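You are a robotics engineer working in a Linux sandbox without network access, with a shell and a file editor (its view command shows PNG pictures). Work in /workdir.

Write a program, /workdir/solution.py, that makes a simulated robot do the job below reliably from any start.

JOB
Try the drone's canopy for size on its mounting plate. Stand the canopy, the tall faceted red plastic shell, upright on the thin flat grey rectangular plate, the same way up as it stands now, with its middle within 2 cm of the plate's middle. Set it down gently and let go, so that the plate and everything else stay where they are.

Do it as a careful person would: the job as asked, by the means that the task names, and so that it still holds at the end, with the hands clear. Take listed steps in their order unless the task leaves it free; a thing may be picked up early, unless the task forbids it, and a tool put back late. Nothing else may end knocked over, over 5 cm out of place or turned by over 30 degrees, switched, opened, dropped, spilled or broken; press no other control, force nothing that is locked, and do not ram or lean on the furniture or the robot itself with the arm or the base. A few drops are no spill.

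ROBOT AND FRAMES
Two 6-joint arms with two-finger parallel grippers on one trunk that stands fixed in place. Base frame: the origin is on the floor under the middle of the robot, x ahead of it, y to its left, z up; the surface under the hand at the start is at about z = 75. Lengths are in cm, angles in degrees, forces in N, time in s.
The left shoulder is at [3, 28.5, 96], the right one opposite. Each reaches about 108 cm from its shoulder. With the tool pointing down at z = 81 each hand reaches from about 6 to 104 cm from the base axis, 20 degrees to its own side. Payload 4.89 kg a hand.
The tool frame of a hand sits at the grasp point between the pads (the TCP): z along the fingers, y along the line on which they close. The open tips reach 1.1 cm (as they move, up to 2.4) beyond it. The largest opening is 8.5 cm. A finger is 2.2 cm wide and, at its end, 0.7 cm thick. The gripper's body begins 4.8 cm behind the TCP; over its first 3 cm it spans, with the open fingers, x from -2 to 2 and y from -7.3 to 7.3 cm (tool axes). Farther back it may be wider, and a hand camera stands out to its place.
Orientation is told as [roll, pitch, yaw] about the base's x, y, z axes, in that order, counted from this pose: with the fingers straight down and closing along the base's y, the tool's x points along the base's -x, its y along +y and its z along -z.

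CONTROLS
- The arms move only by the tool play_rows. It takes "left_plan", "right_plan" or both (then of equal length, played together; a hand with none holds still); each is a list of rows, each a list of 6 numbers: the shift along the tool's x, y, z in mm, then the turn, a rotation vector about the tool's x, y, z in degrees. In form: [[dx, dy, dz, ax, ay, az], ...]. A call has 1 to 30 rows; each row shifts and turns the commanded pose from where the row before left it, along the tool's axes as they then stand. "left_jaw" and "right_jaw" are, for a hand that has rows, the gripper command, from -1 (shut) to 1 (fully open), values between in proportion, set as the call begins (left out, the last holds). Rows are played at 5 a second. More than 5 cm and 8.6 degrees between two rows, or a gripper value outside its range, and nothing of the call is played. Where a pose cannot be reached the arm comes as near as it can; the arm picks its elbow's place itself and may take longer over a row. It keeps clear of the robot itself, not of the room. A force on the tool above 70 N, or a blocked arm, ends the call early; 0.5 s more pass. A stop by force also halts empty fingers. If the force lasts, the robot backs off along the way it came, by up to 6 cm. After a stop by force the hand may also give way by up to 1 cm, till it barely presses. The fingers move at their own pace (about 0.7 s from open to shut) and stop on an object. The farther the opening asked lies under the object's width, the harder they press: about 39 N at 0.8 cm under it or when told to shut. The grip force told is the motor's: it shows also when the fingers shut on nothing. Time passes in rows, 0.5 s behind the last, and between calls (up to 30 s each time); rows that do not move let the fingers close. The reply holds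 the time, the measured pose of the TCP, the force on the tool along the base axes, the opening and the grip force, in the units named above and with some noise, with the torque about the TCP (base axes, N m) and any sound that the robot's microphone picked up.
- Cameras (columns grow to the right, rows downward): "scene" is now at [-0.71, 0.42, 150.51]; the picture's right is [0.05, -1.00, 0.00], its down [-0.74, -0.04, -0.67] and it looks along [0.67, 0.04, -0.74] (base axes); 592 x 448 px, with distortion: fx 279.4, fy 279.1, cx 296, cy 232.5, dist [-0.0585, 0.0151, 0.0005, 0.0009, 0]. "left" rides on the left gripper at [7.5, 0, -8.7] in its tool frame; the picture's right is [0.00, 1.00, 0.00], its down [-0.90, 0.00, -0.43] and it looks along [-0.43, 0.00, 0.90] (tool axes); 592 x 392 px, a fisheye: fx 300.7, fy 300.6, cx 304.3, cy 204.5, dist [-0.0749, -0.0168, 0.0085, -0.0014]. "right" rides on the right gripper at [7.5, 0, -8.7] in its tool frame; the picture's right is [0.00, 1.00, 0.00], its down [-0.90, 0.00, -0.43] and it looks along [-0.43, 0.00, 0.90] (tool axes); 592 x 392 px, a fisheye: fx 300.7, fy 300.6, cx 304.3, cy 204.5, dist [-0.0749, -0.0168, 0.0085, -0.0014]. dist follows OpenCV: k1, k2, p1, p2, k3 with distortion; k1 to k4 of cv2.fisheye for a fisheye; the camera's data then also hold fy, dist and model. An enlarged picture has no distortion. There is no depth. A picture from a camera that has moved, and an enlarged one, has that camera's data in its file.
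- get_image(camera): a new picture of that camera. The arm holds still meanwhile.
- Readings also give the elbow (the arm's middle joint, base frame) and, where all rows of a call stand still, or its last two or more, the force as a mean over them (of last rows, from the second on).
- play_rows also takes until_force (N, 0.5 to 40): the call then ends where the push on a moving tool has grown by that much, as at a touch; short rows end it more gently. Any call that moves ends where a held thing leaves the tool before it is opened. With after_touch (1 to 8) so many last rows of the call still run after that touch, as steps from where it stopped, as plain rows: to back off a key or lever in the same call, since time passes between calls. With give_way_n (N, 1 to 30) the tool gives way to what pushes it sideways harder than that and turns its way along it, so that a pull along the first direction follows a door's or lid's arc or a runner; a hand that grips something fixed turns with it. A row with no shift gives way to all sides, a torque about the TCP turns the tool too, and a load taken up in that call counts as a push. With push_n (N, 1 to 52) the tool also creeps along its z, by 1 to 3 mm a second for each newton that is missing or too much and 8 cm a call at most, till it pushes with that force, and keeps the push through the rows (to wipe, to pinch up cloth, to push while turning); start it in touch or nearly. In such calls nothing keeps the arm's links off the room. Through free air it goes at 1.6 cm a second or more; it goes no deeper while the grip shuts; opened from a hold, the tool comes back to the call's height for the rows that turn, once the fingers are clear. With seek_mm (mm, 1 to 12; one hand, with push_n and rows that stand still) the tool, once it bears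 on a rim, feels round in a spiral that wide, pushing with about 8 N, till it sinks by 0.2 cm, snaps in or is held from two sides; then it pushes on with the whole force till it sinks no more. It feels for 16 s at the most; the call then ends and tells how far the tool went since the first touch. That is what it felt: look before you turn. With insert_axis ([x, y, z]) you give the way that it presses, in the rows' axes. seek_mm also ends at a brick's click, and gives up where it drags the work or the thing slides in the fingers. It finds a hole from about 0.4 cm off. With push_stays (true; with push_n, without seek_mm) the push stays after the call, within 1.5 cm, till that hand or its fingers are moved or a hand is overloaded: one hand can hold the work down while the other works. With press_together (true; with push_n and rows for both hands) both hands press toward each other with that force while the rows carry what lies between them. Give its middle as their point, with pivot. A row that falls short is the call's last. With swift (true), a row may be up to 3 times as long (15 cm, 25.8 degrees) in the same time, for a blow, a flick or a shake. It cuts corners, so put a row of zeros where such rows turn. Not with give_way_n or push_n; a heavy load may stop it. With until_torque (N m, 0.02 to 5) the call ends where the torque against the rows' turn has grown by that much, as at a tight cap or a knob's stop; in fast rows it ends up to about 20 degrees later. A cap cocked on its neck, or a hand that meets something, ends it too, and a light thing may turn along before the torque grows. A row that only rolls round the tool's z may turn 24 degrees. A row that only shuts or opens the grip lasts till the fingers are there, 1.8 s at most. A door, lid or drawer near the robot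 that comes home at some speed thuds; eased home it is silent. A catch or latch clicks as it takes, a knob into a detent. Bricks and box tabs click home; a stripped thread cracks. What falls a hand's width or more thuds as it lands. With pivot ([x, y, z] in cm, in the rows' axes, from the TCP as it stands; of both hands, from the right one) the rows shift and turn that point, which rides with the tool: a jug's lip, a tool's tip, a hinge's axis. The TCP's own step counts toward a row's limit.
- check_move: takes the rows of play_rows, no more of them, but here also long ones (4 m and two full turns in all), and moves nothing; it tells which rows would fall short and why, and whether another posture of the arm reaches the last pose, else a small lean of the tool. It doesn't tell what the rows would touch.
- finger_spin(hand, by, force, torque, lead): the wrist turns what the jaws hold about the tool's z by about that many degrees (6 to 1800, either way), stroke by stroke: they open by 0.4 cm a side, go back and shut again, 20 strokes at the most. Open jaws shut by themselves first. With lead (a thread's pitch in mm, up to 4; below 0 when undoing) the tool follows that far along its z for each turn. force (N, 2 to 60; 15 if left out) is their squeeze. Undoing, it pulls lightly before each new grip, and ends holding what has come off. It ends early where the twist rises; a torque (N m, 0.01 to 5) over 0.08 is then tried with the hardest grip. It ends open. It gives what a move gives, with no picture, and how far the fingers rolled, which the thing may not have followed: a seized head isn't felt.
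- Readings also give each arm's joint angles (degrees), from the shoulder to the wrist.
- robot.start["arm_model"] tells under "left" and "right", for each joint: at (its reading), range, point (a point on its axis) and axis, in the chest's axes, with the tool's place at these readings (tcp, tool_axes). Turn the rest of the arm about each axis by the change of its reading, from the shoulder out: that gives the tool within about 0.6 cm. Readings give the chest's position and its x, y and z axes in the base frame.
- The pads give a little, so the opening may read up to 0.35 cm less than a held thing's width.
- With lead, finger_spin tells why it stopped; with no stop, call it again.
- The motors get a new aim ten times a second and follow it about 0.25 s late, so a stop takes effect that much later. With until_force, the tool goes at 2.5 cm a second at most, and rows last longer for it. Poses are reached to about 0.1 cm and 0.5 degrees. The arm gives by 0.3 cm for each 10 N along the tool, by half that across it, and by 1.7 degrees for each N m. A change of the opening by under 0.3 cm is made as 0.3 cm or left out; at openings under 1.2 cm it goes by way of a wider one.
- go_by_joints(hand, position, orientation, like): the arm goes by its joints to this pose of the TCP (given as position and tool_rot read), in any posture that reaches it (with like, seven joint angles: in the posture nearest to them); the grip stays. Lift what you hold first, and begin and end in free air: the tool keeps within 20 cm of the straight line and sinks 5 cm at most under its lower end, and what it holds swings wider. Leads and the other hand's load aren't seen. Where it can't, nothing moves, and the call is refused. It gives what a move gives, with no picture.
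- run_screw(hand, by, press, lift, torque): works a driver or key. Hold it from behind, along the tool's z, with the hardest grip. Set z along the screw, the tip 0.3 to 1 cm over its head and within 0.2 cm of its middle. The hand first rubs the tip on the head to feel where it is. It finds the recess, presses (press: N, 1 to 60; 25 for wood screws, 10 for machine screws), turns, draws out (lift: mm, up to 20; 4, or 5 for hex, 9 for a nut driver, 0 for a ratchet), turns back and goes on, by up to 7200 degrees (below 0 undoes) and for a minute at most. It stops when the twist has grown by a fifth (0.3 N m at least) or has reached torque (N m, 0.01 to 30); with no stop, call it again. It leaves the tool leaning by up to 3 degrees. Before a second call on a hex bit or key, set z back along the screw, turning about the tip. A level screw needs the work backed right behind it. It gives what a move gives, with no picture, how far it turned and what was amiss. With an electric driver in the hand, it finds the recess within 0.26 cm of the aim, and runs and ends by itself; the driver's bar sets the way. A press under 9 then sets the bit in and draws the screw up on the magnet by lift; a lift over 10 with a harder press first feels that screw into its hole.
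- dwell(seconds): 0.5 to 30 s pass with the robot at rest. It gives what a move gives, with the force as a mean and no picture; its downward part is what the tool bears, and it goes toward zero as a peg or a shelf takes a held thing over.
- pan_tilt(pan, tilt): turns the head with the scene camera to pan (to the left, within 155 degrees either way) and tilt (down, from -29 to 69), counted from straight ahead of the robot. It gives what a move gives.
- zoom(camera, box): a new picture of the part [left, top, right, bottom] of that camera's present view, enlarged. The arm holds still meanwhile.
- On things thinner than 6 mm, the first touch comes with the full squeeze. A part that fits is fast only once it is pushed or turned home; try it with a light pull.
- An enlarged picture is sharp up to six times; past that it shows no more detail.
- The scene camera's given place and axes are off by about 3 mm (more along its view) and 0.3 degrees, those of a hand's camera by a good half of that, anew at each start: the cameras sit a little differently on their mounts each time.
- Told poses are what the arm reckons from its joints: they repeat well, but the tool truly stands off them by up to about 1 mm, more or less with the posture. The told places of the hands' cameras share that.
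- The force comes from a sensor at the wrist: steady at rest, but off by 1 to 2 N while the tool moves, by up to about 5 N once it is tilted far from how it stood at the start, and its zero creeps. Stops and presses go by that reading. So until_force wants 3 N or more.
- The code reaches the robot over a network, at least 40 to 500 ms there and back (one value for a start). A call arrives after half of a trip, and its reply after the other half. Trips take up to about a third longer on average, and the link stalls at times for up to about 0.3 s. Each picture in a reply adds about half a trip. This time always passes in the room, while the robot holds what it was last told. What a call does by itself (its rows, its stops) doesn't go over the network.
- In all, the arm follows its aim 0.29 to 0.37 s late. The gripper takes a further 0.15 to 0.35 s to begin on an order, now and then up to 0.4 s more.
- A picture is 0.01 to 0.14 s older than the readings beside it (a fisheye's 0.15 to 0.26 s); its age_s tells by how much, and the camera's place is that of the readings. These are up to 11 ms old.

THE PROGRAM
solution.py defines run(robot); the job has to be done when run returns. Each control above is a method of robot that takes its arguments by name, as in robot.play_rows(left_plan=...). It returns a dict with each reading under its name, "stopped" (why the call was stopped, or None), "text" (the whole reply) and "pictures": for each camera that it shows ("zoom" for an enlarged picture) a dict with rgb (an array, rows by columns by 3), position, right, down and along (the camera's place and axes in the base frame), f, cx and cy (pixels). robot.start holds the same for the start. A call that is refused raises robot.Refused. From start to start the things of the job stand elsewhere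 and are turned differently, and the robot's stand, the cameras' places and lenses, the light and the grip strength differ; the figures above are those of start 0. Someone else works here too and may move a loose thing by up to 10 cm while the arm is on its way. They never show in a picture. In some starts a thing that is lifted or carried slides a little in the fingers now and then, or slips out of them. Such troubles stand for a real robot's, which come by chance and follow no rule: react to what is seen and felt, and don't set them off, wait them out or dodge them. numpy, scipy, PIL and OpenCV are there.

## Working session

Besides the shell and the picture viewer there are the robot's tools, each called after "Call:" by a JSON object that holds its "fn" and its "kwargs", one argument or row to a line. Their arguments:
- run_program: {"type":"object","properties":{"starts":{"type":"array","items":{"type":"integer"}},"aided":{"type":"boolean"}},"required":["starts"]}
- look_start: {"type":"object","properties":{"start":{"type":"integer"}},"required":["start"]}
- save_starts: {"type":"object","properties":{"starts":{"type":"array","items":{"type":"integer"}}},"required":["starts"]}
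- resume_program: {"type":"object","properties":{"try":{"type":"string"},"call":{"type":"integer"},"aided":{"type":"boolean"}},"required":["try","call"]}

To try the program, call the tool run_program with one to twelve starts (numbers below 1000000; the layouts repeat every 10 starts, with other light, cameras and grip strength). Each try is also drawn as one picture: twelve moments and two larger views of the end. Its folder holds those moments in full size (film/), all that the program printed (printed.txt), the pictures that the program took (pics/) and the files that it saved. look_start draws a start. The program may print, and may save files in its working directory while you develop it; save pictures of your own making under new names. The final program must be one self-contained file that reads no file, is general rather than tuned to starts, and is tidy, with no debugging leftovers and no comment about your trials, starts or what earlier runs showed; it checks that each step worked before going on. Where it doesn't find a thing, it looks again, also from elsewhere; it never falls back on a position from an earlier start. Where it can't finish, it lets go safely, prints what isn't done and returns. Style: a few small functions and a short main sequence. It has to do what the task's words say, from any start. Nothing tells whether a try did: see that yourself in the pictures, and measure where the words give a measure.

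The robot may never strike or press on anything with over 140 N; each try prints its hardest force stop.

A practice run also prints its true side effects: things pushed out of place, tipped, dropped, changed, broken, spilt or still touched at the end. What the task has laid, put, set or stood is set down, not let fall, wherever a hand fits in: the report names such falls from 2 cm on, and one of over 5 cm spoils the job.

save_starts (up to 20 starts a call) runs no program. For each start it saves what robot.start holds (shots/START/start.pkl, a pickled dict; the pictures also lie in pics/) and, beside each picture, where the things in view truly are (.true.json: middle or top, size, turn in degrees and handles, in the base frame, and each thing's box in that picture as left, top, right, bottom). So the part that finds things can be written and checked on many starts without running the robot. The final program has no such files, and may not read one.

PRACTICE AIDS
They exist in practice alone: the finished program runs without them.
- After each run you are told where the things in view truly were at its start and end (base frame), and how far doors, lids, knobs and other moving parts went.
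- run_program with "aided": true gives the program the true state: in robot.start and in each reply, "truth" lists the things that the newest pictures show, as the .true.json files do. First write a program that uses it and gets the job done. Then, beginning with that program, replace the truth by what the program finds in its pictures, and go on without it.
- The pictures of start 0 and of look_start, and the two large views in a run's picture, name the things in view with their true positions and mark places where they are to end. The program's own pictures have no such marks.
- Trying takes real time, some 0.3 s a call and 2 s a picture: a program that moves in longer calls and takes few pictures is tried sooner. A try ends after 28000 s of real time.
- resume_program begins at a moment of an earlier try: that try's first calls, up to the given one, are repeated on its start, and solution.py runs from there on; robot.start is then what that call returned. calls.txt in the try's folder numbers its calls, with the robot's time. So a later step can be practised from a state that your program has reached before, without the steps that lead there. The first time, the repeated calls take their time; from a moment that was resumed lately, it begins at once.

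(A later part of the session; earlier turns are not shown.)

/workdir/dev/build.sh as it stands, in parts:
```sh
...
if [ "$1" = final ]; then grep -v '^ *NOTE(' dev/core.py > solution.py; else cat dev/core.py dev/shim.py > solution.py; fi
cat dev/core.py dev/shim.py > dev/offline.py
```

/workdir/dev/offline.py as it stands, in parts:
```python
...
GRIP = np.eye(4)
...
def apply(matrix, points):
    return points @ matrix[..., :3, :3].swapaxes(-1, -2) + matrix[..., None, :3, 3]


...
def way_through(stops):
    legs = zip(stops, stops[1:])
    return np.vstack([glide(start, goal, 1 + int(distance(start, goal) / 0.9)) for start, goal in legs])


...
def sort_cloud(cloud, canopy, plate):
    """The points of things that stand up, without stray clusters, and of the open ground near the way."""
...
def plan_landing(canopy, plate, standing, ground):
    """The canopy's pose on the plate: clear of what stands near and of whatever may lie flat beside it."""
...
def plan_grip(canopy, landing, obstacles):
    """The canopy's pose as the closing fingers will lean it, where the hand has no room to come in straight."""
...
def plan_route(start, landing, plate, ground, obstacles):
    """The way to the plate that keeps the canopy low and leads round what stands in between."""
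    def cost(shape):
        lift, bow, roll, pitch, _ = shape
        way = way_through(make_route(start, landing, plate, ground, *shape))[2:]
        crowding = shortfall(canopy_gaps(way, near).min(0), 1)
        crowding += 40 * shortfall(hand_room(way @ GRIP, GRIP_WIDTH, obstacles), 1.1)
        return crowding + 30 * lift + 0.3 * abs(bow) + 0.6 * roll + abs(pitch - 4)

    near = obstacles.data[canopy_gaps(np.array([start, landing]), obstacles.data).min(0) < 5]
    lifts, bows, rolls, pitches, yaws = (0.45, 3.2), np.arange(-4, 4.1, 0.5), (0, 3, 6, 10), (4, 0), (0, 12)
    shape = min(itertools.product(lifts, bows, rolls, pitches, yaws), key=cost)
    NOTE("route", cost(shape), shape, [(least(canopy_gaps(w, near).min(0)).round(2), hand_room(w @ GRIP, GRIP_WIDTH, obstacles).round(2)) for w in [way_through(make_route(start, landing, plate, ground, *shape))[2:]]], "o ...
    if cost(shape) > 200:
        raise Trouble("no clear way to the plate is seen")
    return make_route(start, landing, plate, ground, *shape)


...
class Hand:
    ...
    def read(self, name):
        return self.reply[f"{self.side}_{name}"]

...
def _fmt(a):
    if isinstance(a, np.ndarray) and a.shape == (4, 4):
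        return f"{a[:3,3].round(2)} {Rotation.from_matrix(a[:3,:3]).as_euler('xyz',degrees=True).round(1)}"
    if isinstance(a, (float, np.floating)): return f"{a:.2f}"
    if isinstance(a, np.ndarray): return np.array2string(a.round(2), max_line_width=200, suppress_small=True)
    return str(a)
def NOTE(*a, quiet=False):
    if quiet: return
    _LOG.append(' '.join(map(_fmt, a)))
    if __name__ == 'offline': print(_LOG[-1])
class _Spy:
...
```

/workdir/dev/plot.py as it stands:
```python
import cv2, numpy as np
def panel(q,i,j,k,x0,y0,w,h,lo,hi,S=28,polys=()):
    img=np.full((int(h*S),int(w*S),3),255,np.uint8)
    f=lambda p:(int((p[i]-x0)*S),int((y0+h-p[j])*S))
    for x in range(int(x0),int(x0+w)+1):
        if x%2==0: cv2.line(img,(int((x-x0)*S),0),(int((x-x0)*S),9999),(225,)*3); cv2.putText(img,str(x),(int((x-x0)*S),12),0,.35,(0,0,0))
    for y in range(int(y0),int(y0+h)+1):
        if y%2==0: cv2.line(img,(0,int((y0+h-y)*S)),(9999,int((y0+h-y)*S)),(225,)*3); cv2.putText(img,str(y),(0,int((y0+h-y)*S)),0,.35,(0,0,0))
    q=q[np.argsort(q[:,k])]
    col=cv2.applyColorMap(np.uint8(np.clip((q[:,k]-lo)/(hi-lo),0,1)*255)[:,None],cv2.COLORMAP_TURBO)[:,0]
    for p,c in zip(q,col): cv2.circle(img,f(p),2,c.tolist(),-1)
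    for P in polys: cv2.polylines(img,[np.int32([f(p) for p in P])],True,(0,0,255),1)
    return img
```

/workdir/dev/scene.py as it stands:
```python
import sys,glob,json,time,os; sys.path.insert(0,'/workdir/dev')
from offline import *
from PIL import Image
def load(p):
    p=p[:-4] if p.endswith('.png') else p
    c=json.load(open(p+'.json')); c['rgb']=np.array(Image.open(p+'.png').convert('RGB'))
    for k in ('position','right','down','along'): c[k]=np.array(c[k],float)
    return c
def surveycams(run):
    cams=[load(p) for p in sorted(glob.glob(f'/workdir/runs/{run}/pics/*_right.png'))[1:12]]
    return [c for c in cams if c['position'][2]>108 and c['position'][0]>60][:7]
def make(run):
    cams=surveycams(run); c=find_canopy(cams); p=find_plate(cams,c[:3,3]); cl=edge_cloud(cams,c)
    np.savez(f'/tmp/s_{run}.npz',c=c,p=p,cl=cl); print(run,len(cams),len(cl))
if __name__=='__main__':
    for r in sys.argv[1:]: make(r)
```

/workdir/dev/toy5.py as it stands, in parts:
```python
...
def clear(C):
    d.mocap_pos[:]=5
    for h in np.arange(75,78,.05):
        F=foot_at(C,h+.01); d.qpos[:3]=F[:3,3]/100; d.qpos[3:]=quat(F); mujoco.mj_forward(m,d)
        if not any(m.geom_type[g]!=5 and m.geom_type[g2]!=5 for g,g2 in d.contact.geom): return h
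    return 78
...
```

View /tmp/m.png

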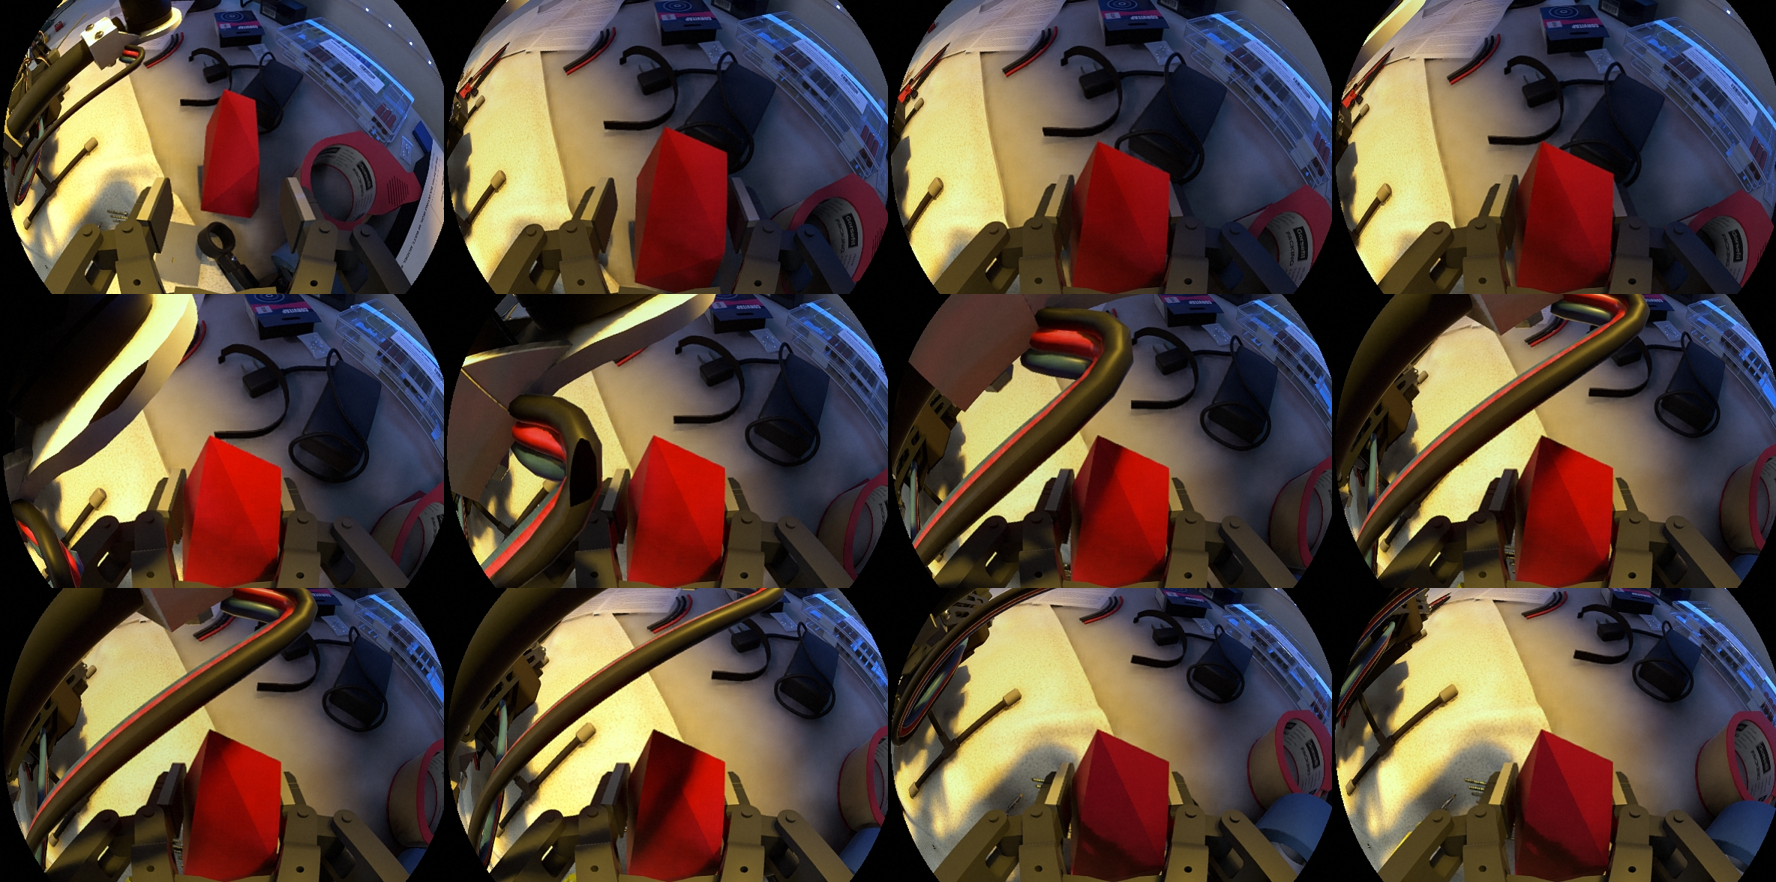

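```bash
cd /workdir/dev; cat > t75.py <<'E'
from scene import *
import offline as O
from plot import panel
np.set_printoptions(linewidth=220,suppress=True,legacy='1.25',precision=2)
log=[]
O.NOTE=lambda *a,**k:log.append(a)
for R in sorted(glob.glob('/workdir/runs/02[78]_start*')):
    n=int(R.split('start')[1])%10; off=np.array([5,5,0] if n in(1,4,7) else [0,5,0] if n in (2,5,8) else [0,0,0])
    P=[json.load(open(f)) for f in sorted(glob.glob(R+'/pics/*_right.json'))[1:]]
    P=[np.array(p['position'])-off-1.4*np.array(p['along'])*0 for p in P if p['position'][2]<103][4:7]
    print(R[-3:],*P, 'min dist to motor axis %.2f'%min(norm(p[:2]-[96.4,-2]) for p in P))
make('028_start161'); make('028_start164')
ims=[]
for r in ('028_start161','028_start164'):
    d=np.load(f'/tmp/s_{r}.npz'); c=d['c']; p=d['p']; log.clear()
    standing, ground = sort_cloud(d['cl'], c, p)
    l, obs = plan_landing(c, p, standing, ground), cKDTree(standing)
    start=plan_grip(c,l,obs); route=plan_route(start,l,p,ground,obs); print([O._fmt(x) for x in log[-1]])
    way=way_through(route)@GRIP; cc=apply(way,np.array([[8,0,-10.]]))[:,0]
    print(obs.query(cc)[0]-2.1)
    q=standing[standing[:,2]>87]
    ims.append(panel(q,0,1,2,90,-7,18,14,88,97,S=40,polys=[np.vstack([cc,cc[::-1]])]))
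cv2.imwrite('/tmp/m.png',np.hstack(ims))
E
python t75.py 2>&1 | grep -v "^find\|^plate"
```

```text
141 [96.56 -5.96 91.88] [94.96 -6.11 91.91] [93.37 -6.43 92.07] min dist to motor axis 3.96
147 [96.53 -5.85 92.14] [94.93 -6.05 92.08] [93.13 -6.35 92.2 ] min dist to motor axis 3.85
148 [96.52 -5.62 92.13] [94.85 -5.92 92.2 ] [93.23 -6.31 92.3 ] min dist to motor axis 3.62
149 [96.63 -5.75 92.08] [94.94 -6.04 92.29] [93.35 -6.2  92.28] min dist to motor axis 3.76
150 [96.46 -5.59 92.16] [94.89 -5.95 92.1 ] [93.14 -6.17 92.23] min dist to motor axis 3.59
151 [96.76 -5.66 91.94] [95.07 -6.02 92.07] [93.43 -6.31 92.12] min dist to motor axis 3.68
152 [96.93 -5.49 91.88] [95.28 -5.69 91.91] [93.57 -5.97 92.08] min dist to motor axis 3.53
153 [96.48 -5.76 92.25] [94.61 -6.17 92.37] [92.94 -6.42 92.44] min dist to motor axis 3.76
154 [95.89 -6.28 92.5 ] [94.27 -6.51 92.53] [92.64 -6.74 92.73] min dist to motor axis 4.31
155 [96.33 -5.91 92.38] [94.58 -6.26 92.55] [92.96 -6.59 92.56] min dist to motor axis 3.91
160 [96.16 -6.19 92.48] [94.61 -6.67 92.53] [92.83 -6.89 92.56] min dist to motor axis 4.20
161 [96.53 -5.41 92.76] [94.8  -5.64 92.94] [93.31 -6.09 92.97] min dist to motor axis 3.41
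162 [96.26 -6.15 92.13] [94.43 -6.38 92.36] [92.79 -6.52 92.32] min dist to motor axis 4.15
163 [96.13 -6.18 92.41] [95.88 -6.61 94.04] [95.85 -6.44 94.14] min dist to motor axis 4.19
164 [96.42 -5.79 92.18] [94.69 -6.21 92.2 ] [92.97 -6.6  92.31] min dist to motor axis 3.79
165 [97.22 -5.38 92.57] [95.43 -5.69 92.6 ] [93.84 -5.9  92.69] min dist to motor axis 3.48
166 [96.29 -5.6  92.12] [95.02 -5.86 92.26] [93.09 -6.14 92.29] min dist to motor axis 3.60
167 [96.16 -5.43 91.94] [94.62 -5.9  92.11] [92.93 -6.15 92.25] min dist to motor axis 3.44
168 [96.07 -5.95 91.74] [94.51 -6.24 91.84] [92.75 -6.66 91.99] min dist to motor axis 3.96
169 [96.55 -6.24 92.11] [94.74 -6.49 92.21] [93.   -6.83 92.33] min dist to motor axis 4.24
170 [96.6  -5.73 92.38] [94.94 -6.06 92.35] [93.26 -6.14 92.54] min dist to motor axis 3.74
171 [96.59 -5.72 91.8 ] [96.22 -5.61 93.27] [96.21 -5.75 93.24] min dist to motor axis 3.61
028_start161 7 25786
028_start164 7 22634
['route', '53.97', '(0.45, 3.5, 10, 4, 0)', '[(0.07, 1.05)]', 'off', '[-1.16 -0.1 ]', '50.03', '[1.16 1.25 1.33 1.47 1.75 1.81 1.66]']
[2.81 2.5  2.2  1.9  1.61 1.33 1.05 1.05 1.27 1.07 1.07 1.09 1.24 1.24 1.48 1.73 1.73 1.92 2.14 2.14 2.69 3.32 3.83 4.31 4.75]
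['route', '23.33', '(0.45, 3.5, 10, 4, 0)', '[(0.54, 1.19)]', 'off', '[-1.13 -0.32]', '55.03', '[1.3  1.39 1.47 1.55 1.72 1.86 1.8 ]']
[2.86 2.62 2.39 2.16 1.92 1.65 1.35 1.35 1.26 1.19 1.19 1.27 1.42 1.42 1.62 1.86 1.86 2.13 2.54 2.54 3.09 3.65 4.22 4.79 5.42]
```

View /tmp/m.png

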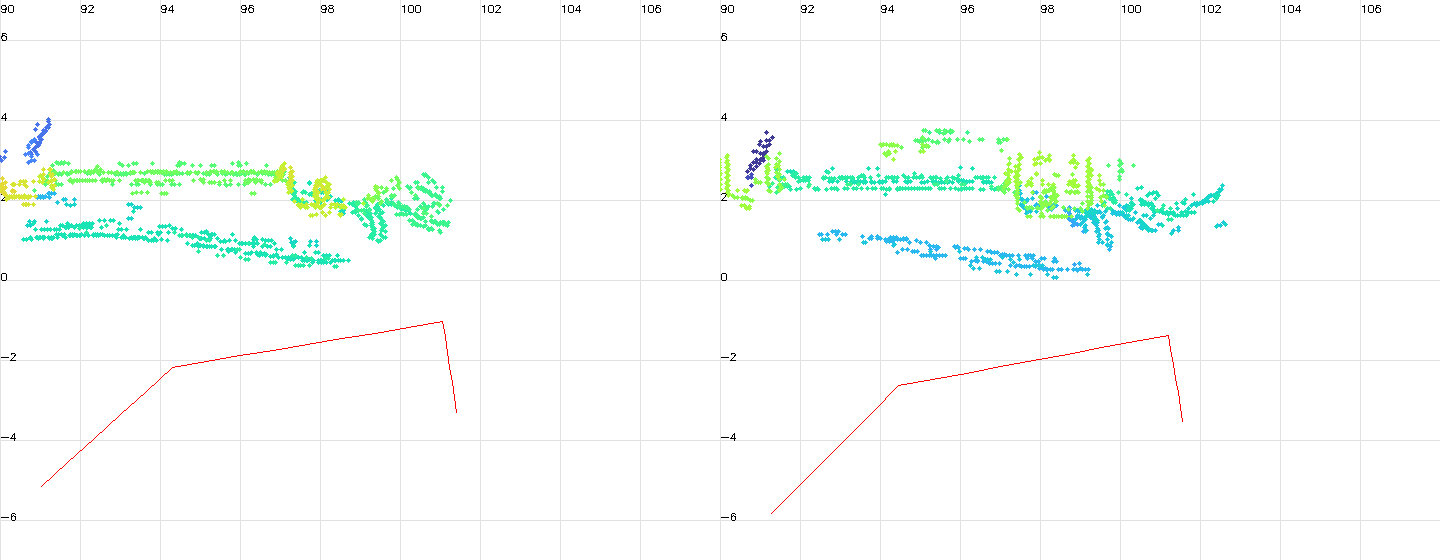

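```bash
cd /workdir/dev; cat > t76.py <<'E'
import glob,sys,re
import numpy as np
from multiprocessing import Pool
src=open('offline.py').read()
V={'cur':[], 'room1.5':[('obstacles), 1.1)','obstacles), 1.5)')],
   'room1.5 roll13':[('obstacles), 1.1)','obstacles), 1.5)'),('(0, 3, 6, 10)','(0, 3, 6, 10, 13)')],
   'room1.6 roll12':[('obstacles), 1.1)','obstacles), 1.6)'),('(0, 3, 6, 10)','(0, 4, 8, 12)')]}
def one(a):
    k,f=a; s=src
    for x,y in V[k]: assert x in s; s=s.replace(x,y)
    G={'__name__':'x'}; exec(s,G); log=[]; G['NOTE']=lambda *a,**k:log.append(a)
    d=np.load(f); c=d['c']; p=d['p']
    standing, ground = G['sort_cloud'](d['cl'], c, p)
    l, obs = G['plan_landing'](c, p, standing, ground), G['cKDTree'](standing)
    start=G['plan_grip'](c,l,obs); G['plan_route'](start,l,p,ground,obs)
    r=log[-1]; return '%s %.2f/%.2f'%(','.join('%g'%x for x in r[2][1:]),*r[3][0])
F=sorted(glob.glob('/tmp/s_02[268]*.npz'))
with Pool(2) as P: R={k:P.map(one,[(k,f) for f in F]) for k in V}
print(list(V))
for i,f in enumerate(F): print(f[7:-4],' | '.join('%-24s'%R[k][i] for k in V))
E
time python t76.py
```

```text
['cur', 'room1.5', 'room1.5 roll13', 'room1.6 roll12']
022_start116 3.5,10,4,0 0.57/0.88     | 3.5,10,0,0 0.57/1.21     | 3.5,13,4,0 0.57/1.20     | 3.5,12,0,0 0.57/1.46    
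022_start120 3.5,10,4,0 0.50/1.09     | 3.5,10,0,0 0.50/1.28     | 3.5,13,4,0 0.50/1.25     | 3.5,12,4,0 0.50/1.27    
022_start130 3.5,10,4,0 0.51/1.12     | 3.5,10,0,0 0.51/1.41     | 3.5,13,4,0 0.51/1.31     | 3.5,12,4,0 0.51/1.29    
022_start133 3.5,10,4,0 0.55/1.00     | 3.5,10,0,0 0.55/1.31     | 3.5,13,4,0 0.55/1.30     | 3.5,12,0,0 0.55/1.56    
026_start137 3.5,10,4,0 0.53/1.14     | 3.5,10,0,0 0.53/1.49     | 3.5,13,4,0 0.53/1.38     | 3.5,12,4,0 0.53/1.34    
026_start138 3.5,10,4,0 0.53/1.16     | 3.5,10,0,0 0.53/1.63     | 3.5,13,4,0 0.53/1.43     | 3.5,12,4,0 0.53/1.37    
026_start139 3.5,10,0,0 0.29/1.19     | 3.5,10,0,0 0.29/1.19     | 3.5,13,0,0 0.39/1.54     | 3.5,12,0,0 0.37/1.45    
026_start141 4,10,4,0 0.56/0.86       | 3.5,10,4,0 0.52/1.34     | 4,13,4,0 0.56/1.31       | 3.5,12,4,0 0.54/1.53    
026_start144 3.5,10,4,0 0.49/1.27     | 3.5,10,4,0 0.49/1.27     | 3.5,10,4,0 0.49/1.27     | 3.5,8,0,0 0.49/1.45     
026_start146 3.5,6,0,0 0.52/1.05      | 3.5,10,0,0 0.52/1.38     | 3,13,4,0 0.52/1.50       | 3,12,4,0 0.51/1.37      
028_start161 3.5,10,4,0 0.07/1.05     | 3,10,4,0 0.17/1.38       | 3.5,13,4,0 0.27/1.38     | 3,12,4,0 0.24/1.59      
028_start164 3.5,10,4,0 0.54/1.19     | 3.5,10,0,0 0.54/1.50     | 3.5,13,4,0 0.54/1.50     | 3.5,12,4,0 0.54/1.39    
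real	1m41.315s
user	3m20.089s
sys	0m0.248s
```

```bash
cd /workdir && cmp solution.py dev/final_v12.py && echo same && wc solution.py && grep -n "open(\|pickle\|truth\|NOTE\|np.load\|imread\|imwrite\|np.save" solution.py; python3 -m py_compile solution.py && echo compiled; ls
```

```text
same
  716  3978 32089 solution.py
compiled
__pycache__
dev
pics
runs
shots
solution.py
start0
```

```bash
cd /workdir && sed -n 1,420p solution.py
```

```text
"""Stand the red canopy upright on the grey mounting plate.

The head spots the canopy. Hand pictures from above then give its pose, the plate's pose and the things
around them. The hand carries the canopy low, round those things, lowers it till it touches and looks again.
Lengths are in cm and angles in degrees; a pose is a 4 x 4 matrix in the base frame.
"""
import itertools

import cv2
import numpy as np
from numpy.linalg import inv, norm
from scipy.optimize import least_squares
from scipy.spatial import ConvexHull, cKDTree
from scipy.spatial.transform import Rotation

TABLE = 75.0
SAFE_HEIGHT = TABLE + 24
PLATE_SIZE = np.array([6.0, 4.4])

# The canopy in its own frame, whose origin lies on its foot, right under its middle.
CORNERS = np.array([[4.28, 0.18, 9.35], [3.21, -1.99, 9.36], [-0.28, -2.35, 6.3],
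                    [3.85, 1.87, 4.97], [-2.64, 2.69, 0.0], [-3.6, -2.11, 1.16],
                    [-2.2, -3.03, 0.03], [2.53, -2.8, 0.15], [1.99, 1.72, 0.02]])
SHELL = ConvexHull(CORNERS)
FOOT = CORNERS[CORNERS[:, 2] < 0.5]
MIDDLE = np.array([0.0, 0.0, 4.7])
CENTROID = np.array([0.8, -0.5, 3.1])

# The tool in the canopy's frame: slanting in over its low end, on two nearly parallel facets that face along y.
GRIP_POINT = np.array([2.8, -0.25, 3.9])
GRIP = np.eye(4)
GRIP[:3] = np.c_[Rotation.from_euler("xy", [180, -51], degrees=True).as_matrix(), GRIP_POINT]
GRIP_WIDTH, SNUG_GAP, OPEN_GAP, STAND_OFF = 4.7, 5.3, 6.1, 10.0

# How freely a fit may move the canopy: likely steps in x, y, z, roll, pitch and yaw, a turn as its arc at 4 cm.
ANY_WAY = 5 * np.eye(6)
STANDING = ANY_WAY[[0, 1, 5]]
BETWEEN_PADS = np.diag([0.7, 0.15, 0.7, 0.15, 0.5, 0.2])
CAUGHT_ANEW = np.diag([1.0, 0.5, 1.0, 0.7, 0.7, 0.5])

LAST_STOP = 6  # a route's stops are numbered from 0, over the start, to this one, over the plate
ATTEMPTS = 6


class Trouble(Exception):
    """A step did not work; the message tells what was seen or felt."""


# ---------------------------------------------------------------- poses and cameras

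def turn(x=0, y=0, z=0):
    return Rotation.from_euler("xyz", [x, y, z], degrees=True)


def pose(position=(0, 0, 0), rotation=Rotation.identity()):
    matrix = np.eye(4)
    matrix[:3, :3], matrix[:3, 3] = rotation.as_matrix(), position
    return matrix


def apply(matrix, points):
    return points @ matrix[..., :3, :3].swapaxes(-1, -2) + matrix[..., None, :3, 3]


def at_height(matrix, z):
    return pose([0, 0, z - matrix[2, 3]]) @ matrix


def attitude(matrix):
    return Rotation.from_matrix(matrix[..., :3, :3])


def distance(first, second):
    return norm((first - second)[:3, 3])


def heading(matrix):
    return np.degrees(np.arctan2(matrix[1, 0], matrix[0, 0]))


def tilt(matrix):
    return np.degrees(np.arccos(min(matrix[2, 2], 1)))


def glide(start, goal, steps):
    """Evenly spaced poses on the straight way from start to goal, both included."""
    shares = np.linspace(0, 1, steps + 1)[:, None]
    swing = attitude(goal @ inv(start)).as_rotvec()
    poses = start + shares[..., None] * (goal - start)
    poses[:, :3, :3] = Rotation.from_rotvec(shares * swing).as_matrix() @ start[:3, :3]
    return poses


def camera_axes(cam):
    return np.array([cam["right"], cam["down"], cam["along"]], float)


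def on_hand(cam):
    return cam.get("model") == "fisheye"


def intrinsics(cam):
    matrix = np.array([[cam["f"], 0, cam["cx"]], [0, cam.get("fy", cam["f"]), cam["cy"]], [0, 0, 1]])
    return matrix, np.array(cam.get("dist", np.zeros(4)), float)


def project(cam, points):
    local = (points.reshape(-1, 1, 3) - cam["position"]) @ camera_axes(cam).T
    local[..., 2] = np.maximum(local[..., 2], 0.1)
    lens = cv2.fisheye if on_hand(cam) else cv2
    pixels = lens.projectPoints(local, np.zeros(3), np.zeros(3), *intrinsics(cam))[0]
    return pixels.reshape(points.shape[:-1] + (2,))


def unproject(cam, pixels):
    """Pixels as points of the camera's plane at unit distance."""
    lens = cv2.fisheye if on_hand(cam) else cv2
    return lens.undistortPoints(np.array(pixels, float).reshape(-1, 1, 2), *intrinsics(cam))


def point_at(cam, pixel, z):
    ray = np.append(unproject(cam, pixel), 1) @ camera_axes(cam)
    return cam["position"] + ray * (z - cam["position"][2]) / min(ray[2], -0.01)


def picture(robot, camera):
    return robot.get_image(camera=camera)["pictures"][camera]


def zoom_on(robot, camera, point):
    cam, size = picture(robot, camera), np.array([100, 76])
    corner = np.clip(project(cam, point) - size / 2, 0, cam["rgb"].shape[1::-1] - size).astype(int)
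    return robot.zoom(camera=camera, box=[*corner.tolist(), *(corner + size).tolist()])["pictures"]["zoom"]


def level_view(cam, centre, step, size):
    """Log colours on a level square (rows along x, columns along y), and where the picture shows it."""
    offsets = (np.mgrid[:size, :size].transpose(1, 2, 0) - size / 2) * step
    pixels = project(cam, np.dstack([offsets, np.zeros((size, size))]) + centre).astype(np.float32)
    shown = ((pixels > 2) & (pixels < np.array(cam["rgb"].shape[1::-1]) - 3)).all(-1)
    if on_hand(cam):
        across, down = np.moveaxis((pixels - [cam["cx"], cam["cy"]]) / cam["f"], -1, 0)
        fingers = (down > 0.55) | (down > 0.1) & (abs(across) > 0.24)
        shown &= (np.hypot(across, down) < 0.93) & ~fingers
    colours = cv2.remap(cam["rgb"], pixels, None, cv2.INTER_CUBIC).astype(np.float32)
    return np.log(cv2.GaussianBlur(colours, (0, 0), 0.7) + 25), shown[..., None]


# ---------------------------------------------------------------- seeing the canopy

def red_patches(cam):
    """Outlines of the most saturated red patches, the largest first."""
    rgb = cv2.GaussianBlur(cam["rgb"].astype(np.float32), (0, 0), 0.8)
    redness = (rgb[..., 0] - rgb[..., 1:].max(-1)) / (rgb[..., 0] + 10)
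    level = max(0.45, 0.68 * cv2.erode(redness, np.ones((5, 5))).max())
    mask = cv2.morphologyEx((redness > level).astype(np.uint8), cv2.MORPH_OPEN, np.ones((3, 3)))
    outlines = cv2.findContours(mask, cv2.RETR_EXTERNAL, cv2.CHAIN_APPROX_NONE)[0]
    return [o[:, 0] for o in sorted(outlines, key=cv2.contourArea, reverse=True) if len(o) > 25]


def patch_edges(cam, outline):
    """Pixels on a patch's rim and ridges, but none at the hand's palm or its soft shadow."""
    rgb = cam["rgb"].astype(np.float32)
    region = cv2.dilate(cv2.fillPoly(np.zeros(rgb.shape[:2], np.uint8), [outline], 1), np.ones((7, 7)))
    fine, coarse = (np.array(np.gradient(cv2.GaussianBlur(rgb, (0, 0), blur), axis=(1, 0))) for blur in (1.3, 4))
    if on_hand(cam):
        region[int(cam["cy"] + 0.52 * cam["f"]):] = 0
        region &= norm(fine, axis=(0, 3)) > 1.7 * norm(coarse, axis=(0, 3))
    pixels = np.argwhere(cv2.Canny(*np.int16(fine * 100), 170, 300, L2gradient=True) * region)[:, ::-1]
    return pixels[::max(1, len(pixels) // 150)]


def edges_near(cams, point):
    """For each picture that has one, the edges of the largest red patch close to the point."""
    found = []
    for cam in cams:
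        pixel, reach = tuple(project(cam, point)), 3 * cam["f"] / norm(point - cam["position"])
        near = [o for o in red_patches(cam) if cv2.pointPolygonTest(o, pixel, True) > -reach]
        pixels = patch_edges(cam, near[0]) if near else []
        if len(pixels) > 30:
            found.append((cam, unproject(cam, pixels)))
    return found


def edge_gaps(canopy, edges):
    """How far each edge point lies from the nearest edge that the canopy would show."""
    gaps = []
    for cam, points in edges:
        local = (apply(canopy, CORNERS) - cam["position"]) @ camera_axes(cam).T
        facing = SHELL.equations @ inv(canopy) @ [*cam["position"], 1] > 0
        triangles = (local[:, :2] / np.maximum(local[:, 2:], 0.5))[SHELL.simplices[facing]]
        starts, spans = triangles.reshape(-1, 2), (np.roll(triangles, 1, 1) - triangles).reshape(-1, 2)
        along = np.clip(((points - starts) * spans).sum(-1) / (spans ** 2).sum(-1), 0, 1)
        apart = norm(points - starts - along[..., None] * spans, axis=-1)
        gaps.append(apart.min(1, initial=1) * norm(local.mean(0)))
    return np.concatenate(gaps)


def mismatch(canopy, edges, scale=0.08):
    """A cost for each edge point that grows only slowly for those that are not the canopy's."""
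    return np.log1p((edge_gaps(canopy, edges) / scale) ** 2)


def fit_canopy(guess, edges, freedom):
    """The share of the edges that the best pose near the guess explains, and that pose."""
    def moved(values):
        change = values @ freedom
        return guess @ pose(CENTROID + change[:3], Rotation.from_rotvec(change[3:] / 4)) @ pose(-CENTROID)

    def misfit(values, scale):
        return np.r_[np.sqrt(mismatch(moved(values), edges, scale)), 3 * values]

    if not edges:
        return 0.0, guess
    values = np.zeros(len(freedom))
    for scale in (0.4, 0.08):
        values = least_squares(misfit, values, args=(scale,), max_nfev=25).x
    return np.mean(edge_gaps(moved(values), edges) < 0.2), moved(values)


def filled(canopy, edges):
    """How much of the canopy's outline the edges enclose, on average over the pictures."""
    def area(points):
        return cv2.contourArea(cv2.convexHull(np.float32(points)))

    corners = apply(canopy, CORNERS)
    return np.mean([area(points) / area(unproject(cam, project(cam, corners))) for cam, points in edges])


def find_canopy(cams):
    """The pose of the standing canopy in these pictures, or None."""
    for outline in red_patches(cams[-1])[:3]:
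        centre = point_at(cams[-1], outline.mean(0), TABLE + CENTROID[2])
        edges = edges_near(cams, centre)
        guesses = [pose(centre, turn(z=yaw)) @ pose(-CENTROID) for yaw in range(0, 360, 30)]
        share, canopy = max((fit_canopy(guess, edges, STANDING) for guess in guesses), key=lambda fit: fit[0])
        if len(edges) > 1:
            share, canopy = fit_canopy(canopy, edges, ANY_WAY)
        if share > 0.75 and 2 * len(edges) > len(cams) and filled(canopy, edges) > 0.6:
            return canopy
    return None


def corner_shift(first, second):
    return norm(apply(first - second, CORNERS), axis=1).max()


def track_canopy(cam, expected, freedom, drops=(0,)):
    """The canopy's pose in a picture: the expected one, unless another explains the edges clearly better."""
    edges = edges_near([cam], apply(expected, CENTROID)[0])
    fits = [fit_canopy(pose([0, 0, -sunk]) @ expected, edges, freedom) for sunk in drops]
    share, canopy = next(fit for fit in fits if fit[0] > max(share for share, _ in fits) - 0.08)
    if share < 0.5:
        raise Trouble("the canopy is not seen where it should be")
    return canopy if np.mean(mismatch(expected, edges) - mismatch(canopy, edges)) > 0.35 else expected


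# ---------------------------------------------------------------- seeing the plate

def edge_field(cams, centre, size):
    """Mean edge direction over the pictures, on a level square with 1 mm pixels."""
    total, count = 0, 0
    for cam in cams:
        colours, shown = level_view(cam, centre, 0.1, size)
        slope = np.dstack(np.gradient(cv2.GaussianBlur(colours.mean(-1), (0, 0), 1.0)))
        total += shown * slope / np.sqrt((slope ** 2).sum(-1, keepdims=True) + 0.03 ** 2)
        count += shown
    return np.float32(total / np.maximum(count, min(2, len(cams))))


def whole_plate(ends, flanks, face):
    """A rating that asks for all four edges and a plain face."""
    return (np.mean(ends + flanks, 0) + np.min(ends + flanks, 0)) / 2 - face


def plate_corner(ends, flanks, face):
    """A rating that is content with two edges that meet."""
    return np.minimum(np.max(ends, 0), np.max(flanks, 0))


def match_plate(cams, centre, size, heights, yaws, rate=whole_plate):
    """Score, middle and yaw of the plate-sized rectangle that rates best."""
    long, wide = (PLATE_SIZE * 5).round().astype(int)
    matches = []
    for z in heights:
        field = edge_field(cams, [*centre[:2], z], size)
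        for yaw in yaws:
            axes = np.float32(turn(z=yaw).as_matrix()[:2, :2])
            spin = cv2.getRotationMatrix2D((size / 2, size / 2), -yaw, 1)
            turned = cv2.warpAffine(field, spin, (size, size)) @ axes
            end = abs(cv2.blur(turned[..., 0], (2 * wide - 3, 1)))
            flank = abs(cv2.blur(turned[..., 1], (1, 2 * long - 3)))
            score = rate(ends=[np.roll(end, shift, 0) for shift in (long, -long)],
                         flanks=[np.roll(flank, shift, 1) for shift in (wide, -wide)],
                         face=cv2.blur(norm(turned, axis=-1), (2 * wide - 9, 2 * long - 9)))
            score = score[long + 4:-long - 4, long + 4:-long - 4]
            peak = np.unravel_index(score.argmax(), score.shape) - np.array(score.shape) / 2
            matches.append((score.max(), np.append(centre[:2] + axes @ peak * 0.1, z), yaw))
    return max(matches, key=lambda match: match[0])


def find_plate(cams, centre):
    """The pose of the plate's top, if the pictures show the whole plate, else None."""
    _, middle, yaw = match_plate(cams, centre, 560, [TABLE + 0.3, TABLE + 1.0], range(0, 180, 4))
    heights = TABLE + np.arange(-0.4, 2.1, 0.15)
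    score, middle, yaw = match_plate(cams, middle, 110, heights, range(yaw - 4, yaw + 5))
    return pose(middle + [0, 0, 0.2], turn(z=yaw)) if score > 0.3 else None


def glimpse_plate(robot, plate):
    """Where the head sees the plate's middle, even with the hand over it; None if it is not near this pose."""
    middle, yaw = plate[:3, 3], heading(plate)
    cam = zoom_on(robot, "scene", middle)
    score, seen, _ = match_plate([cam], middle, 108, middle[2:], yaw + np.arange(-2, 4), plate_corner)
    return seen if score > 0.65 else None


# ---------------------------------------------------------------- seeing what is in the way

def sweep_edges(view, others, heights):
    """The edge points of one levelled view, each at the height where the other views agree with it."""
    def patches(image, cells):
        values = cv2.remap(image, np.float32(cells), None, cv2.INTER_LINEAR).reshape(len(cells), -1)
        return values / np.sqrt(np.einsum("ij,ij->i", values, values) + 0.0075)[:, None]

    origin, detail, edges, focal = view
    middle = len(detail) / 2
    cells = np.float32(edges[:, None, ::-1] + np.mgrid[-2:3, -2:3].reshape(2, -1).T)
    own, scores = patches(detail, cells), []
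    for z in heights:
        matches = []
        for place, image, _, _ in others:
            scale = float((origin[2] - z) / (place[2] - z))
            shift = middle * (1 - scale) + focal * (origin - place)[1::-1] / (place[2] - z)
            matches.append(np.einsum("ij,ij->i", own, patches(image, cells * scale + np.float32(shift))))
        scores.append(np.sort(matches, 0)[1:].mean(0))
    z, best = heights[np.argmax(scores, 0)], np.max(scores, 0)
    rival = np.where(abs(heights[:, None] - z) > 1.3, scores, 0).max(0)
    points = np.c_[origin[:2] + (edges - middle) / focal * (origin[2] - z)[:, None], z]
    return points[(best > 0.4) & (rival < best - 0.1)]


def edge_cloud(cams, canopy, focal=280, size=560):
    """Points on the edges of the things around the canopy that several views confirm."""
    views = []
    for cam in cams:
        origin = cam["position"]
        colours, shown = level_view(cam, origin - [0, 0, 1], 1 / focal, size)
        rays = apply(canopy, CENTROID + 1.12 * (CORNERS - CENTROID)) - origin
        outline = cv2.convexHull(np.int32(size / 2 - focal * rays[:, 1::-1] / rays[:, 2:]))
        edges = cv2.Canny(np.uint8((colours - 3.2) * 100), 20, 40, L2gradient=True) * shown[..., 0]
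        edges = np.argwhere(cv2.fillConvexPoly(edges, outline, 0))[::2]
        views.append((origin, (colours - cv2.GaussianBlur(colours, (0, 0), 2.5)) * shown, edges, focal))
    heights = np.arange(TABLE - 1, SAFE_HEIGHT, 0.25)
    clouds = [sweep_edges(view, views[:i] + views[i + 1:], heights) for i, view in enumerate(views)]
    points = np.vstack(clouds)
    points = points[sum(cKDTree(cloud).query(points)[0] < 0.35 for cloud in clouds) >= 3]
    return points[cKDTree(points).query(points, 14)[0][:, -1] < 1.2]


# ---------------------------------------------------------------- planning the way

def hand_balls(gap):
    """The hand with its wrist and camera as balls (x, y, z, radius) in the tool's frame."""
    finger = [(x, gap / 2 + 0.5, z, 0.75) for x in (-0.45, 0.45) for z in (1.3, 0.2, -1)]
    finger += [(x, gap / 2 + y, z, 1.25) for x in (-0.5, 0.5) for y, z in ((1.7, -2.4), (2.3, -4.2))]
    finger += [(0, 3.5, -6, 1.9), (0, 5.8, -6.3, 1.3), (0, 5.8, -8.3, 1.3)]
    body = [(0, 0, -7, 2.2), (0, 0, -10.5, 4), (0, 0, -14, 4), (0, 0, -18, 4.3), (0, 0, -22, 4.3),
            (0, 0, -25, 6), (-9, 0, -24, 8), (8, 0, -10, 2.1)]
    return np.vstack([finger, np.multiply(finger, [1, -1, 1, 1]), body])


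def canopy_gaps(canopy, points):
    """How far the points lie outside the canopy."""
    planes = SHELL.equations @ inv(canopy)
    return (planes[..., :3] @ points.T + planes[..., 3:]).max(-2)


def way_out(tool):
    """From a grip, the tool's poses back along the fingers and then up."""
    back = tool @ pose([0, 0, -STAND_OFF])
    return [tool, back, at_height(back, SAFE_HEIGHT)]


def least(gaps):
    """The smallest gap along the last axis, with little weight on single stray points."""
    return np.sort(gaps)[..., :6].mean(-1) if gaps.shape[-1] else np.inf


def shortfall(gaps, wanted):
    """A cost for gaps that are smaller than wanted."""
    return (np.maximum(wanted - gaps, 0) ** 2).sum()


def way_through(stops):
    legs = zip(stops, stops[1:])
    return np.vstack([glide(start, goal, 1 + int(distance(start, goal) / 0.9)) for start, goal in legs])


def hand_room(tools, gap, obstacles):
    """The hand's least clearance at these poses of the tool."""
    balls = hand_balls(gap)
    return (obstacles.query(apply(tools, balls[:, :3]))[0] - balls[:, 3]).min()


def leaning(canopy, roll, pitch, yaw):
    """The canopy turned about the point where it is gripped."""
    return canopy @ pose(GRIP_POINT, turn(roll, pitch, yaw)) @ pose(-GRIP_POINT)


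def foot_at(canopy, z):
    return pose([0, 0, z - apply(canopy, CORNERS)[:, 2].min()]) @ canopy


def sort_cloud(cloud, canopy, plate):
    """The points of things that stand up, without stray clusters, and of the open ground near the way."""
    cloud = cloud[canopy_gaps(canopy, cloud) > np.interp(cloud[:, 2] - canopy[2, 3], [2, 9], [0.5, 1.9])]
    local = apply(inv(plate), cloud)
    standing = cloud[local[:, 2] > 1]
    standing = standing[cKDTree(standing).query(standing, 60)[0][:, -1] < 3]
```

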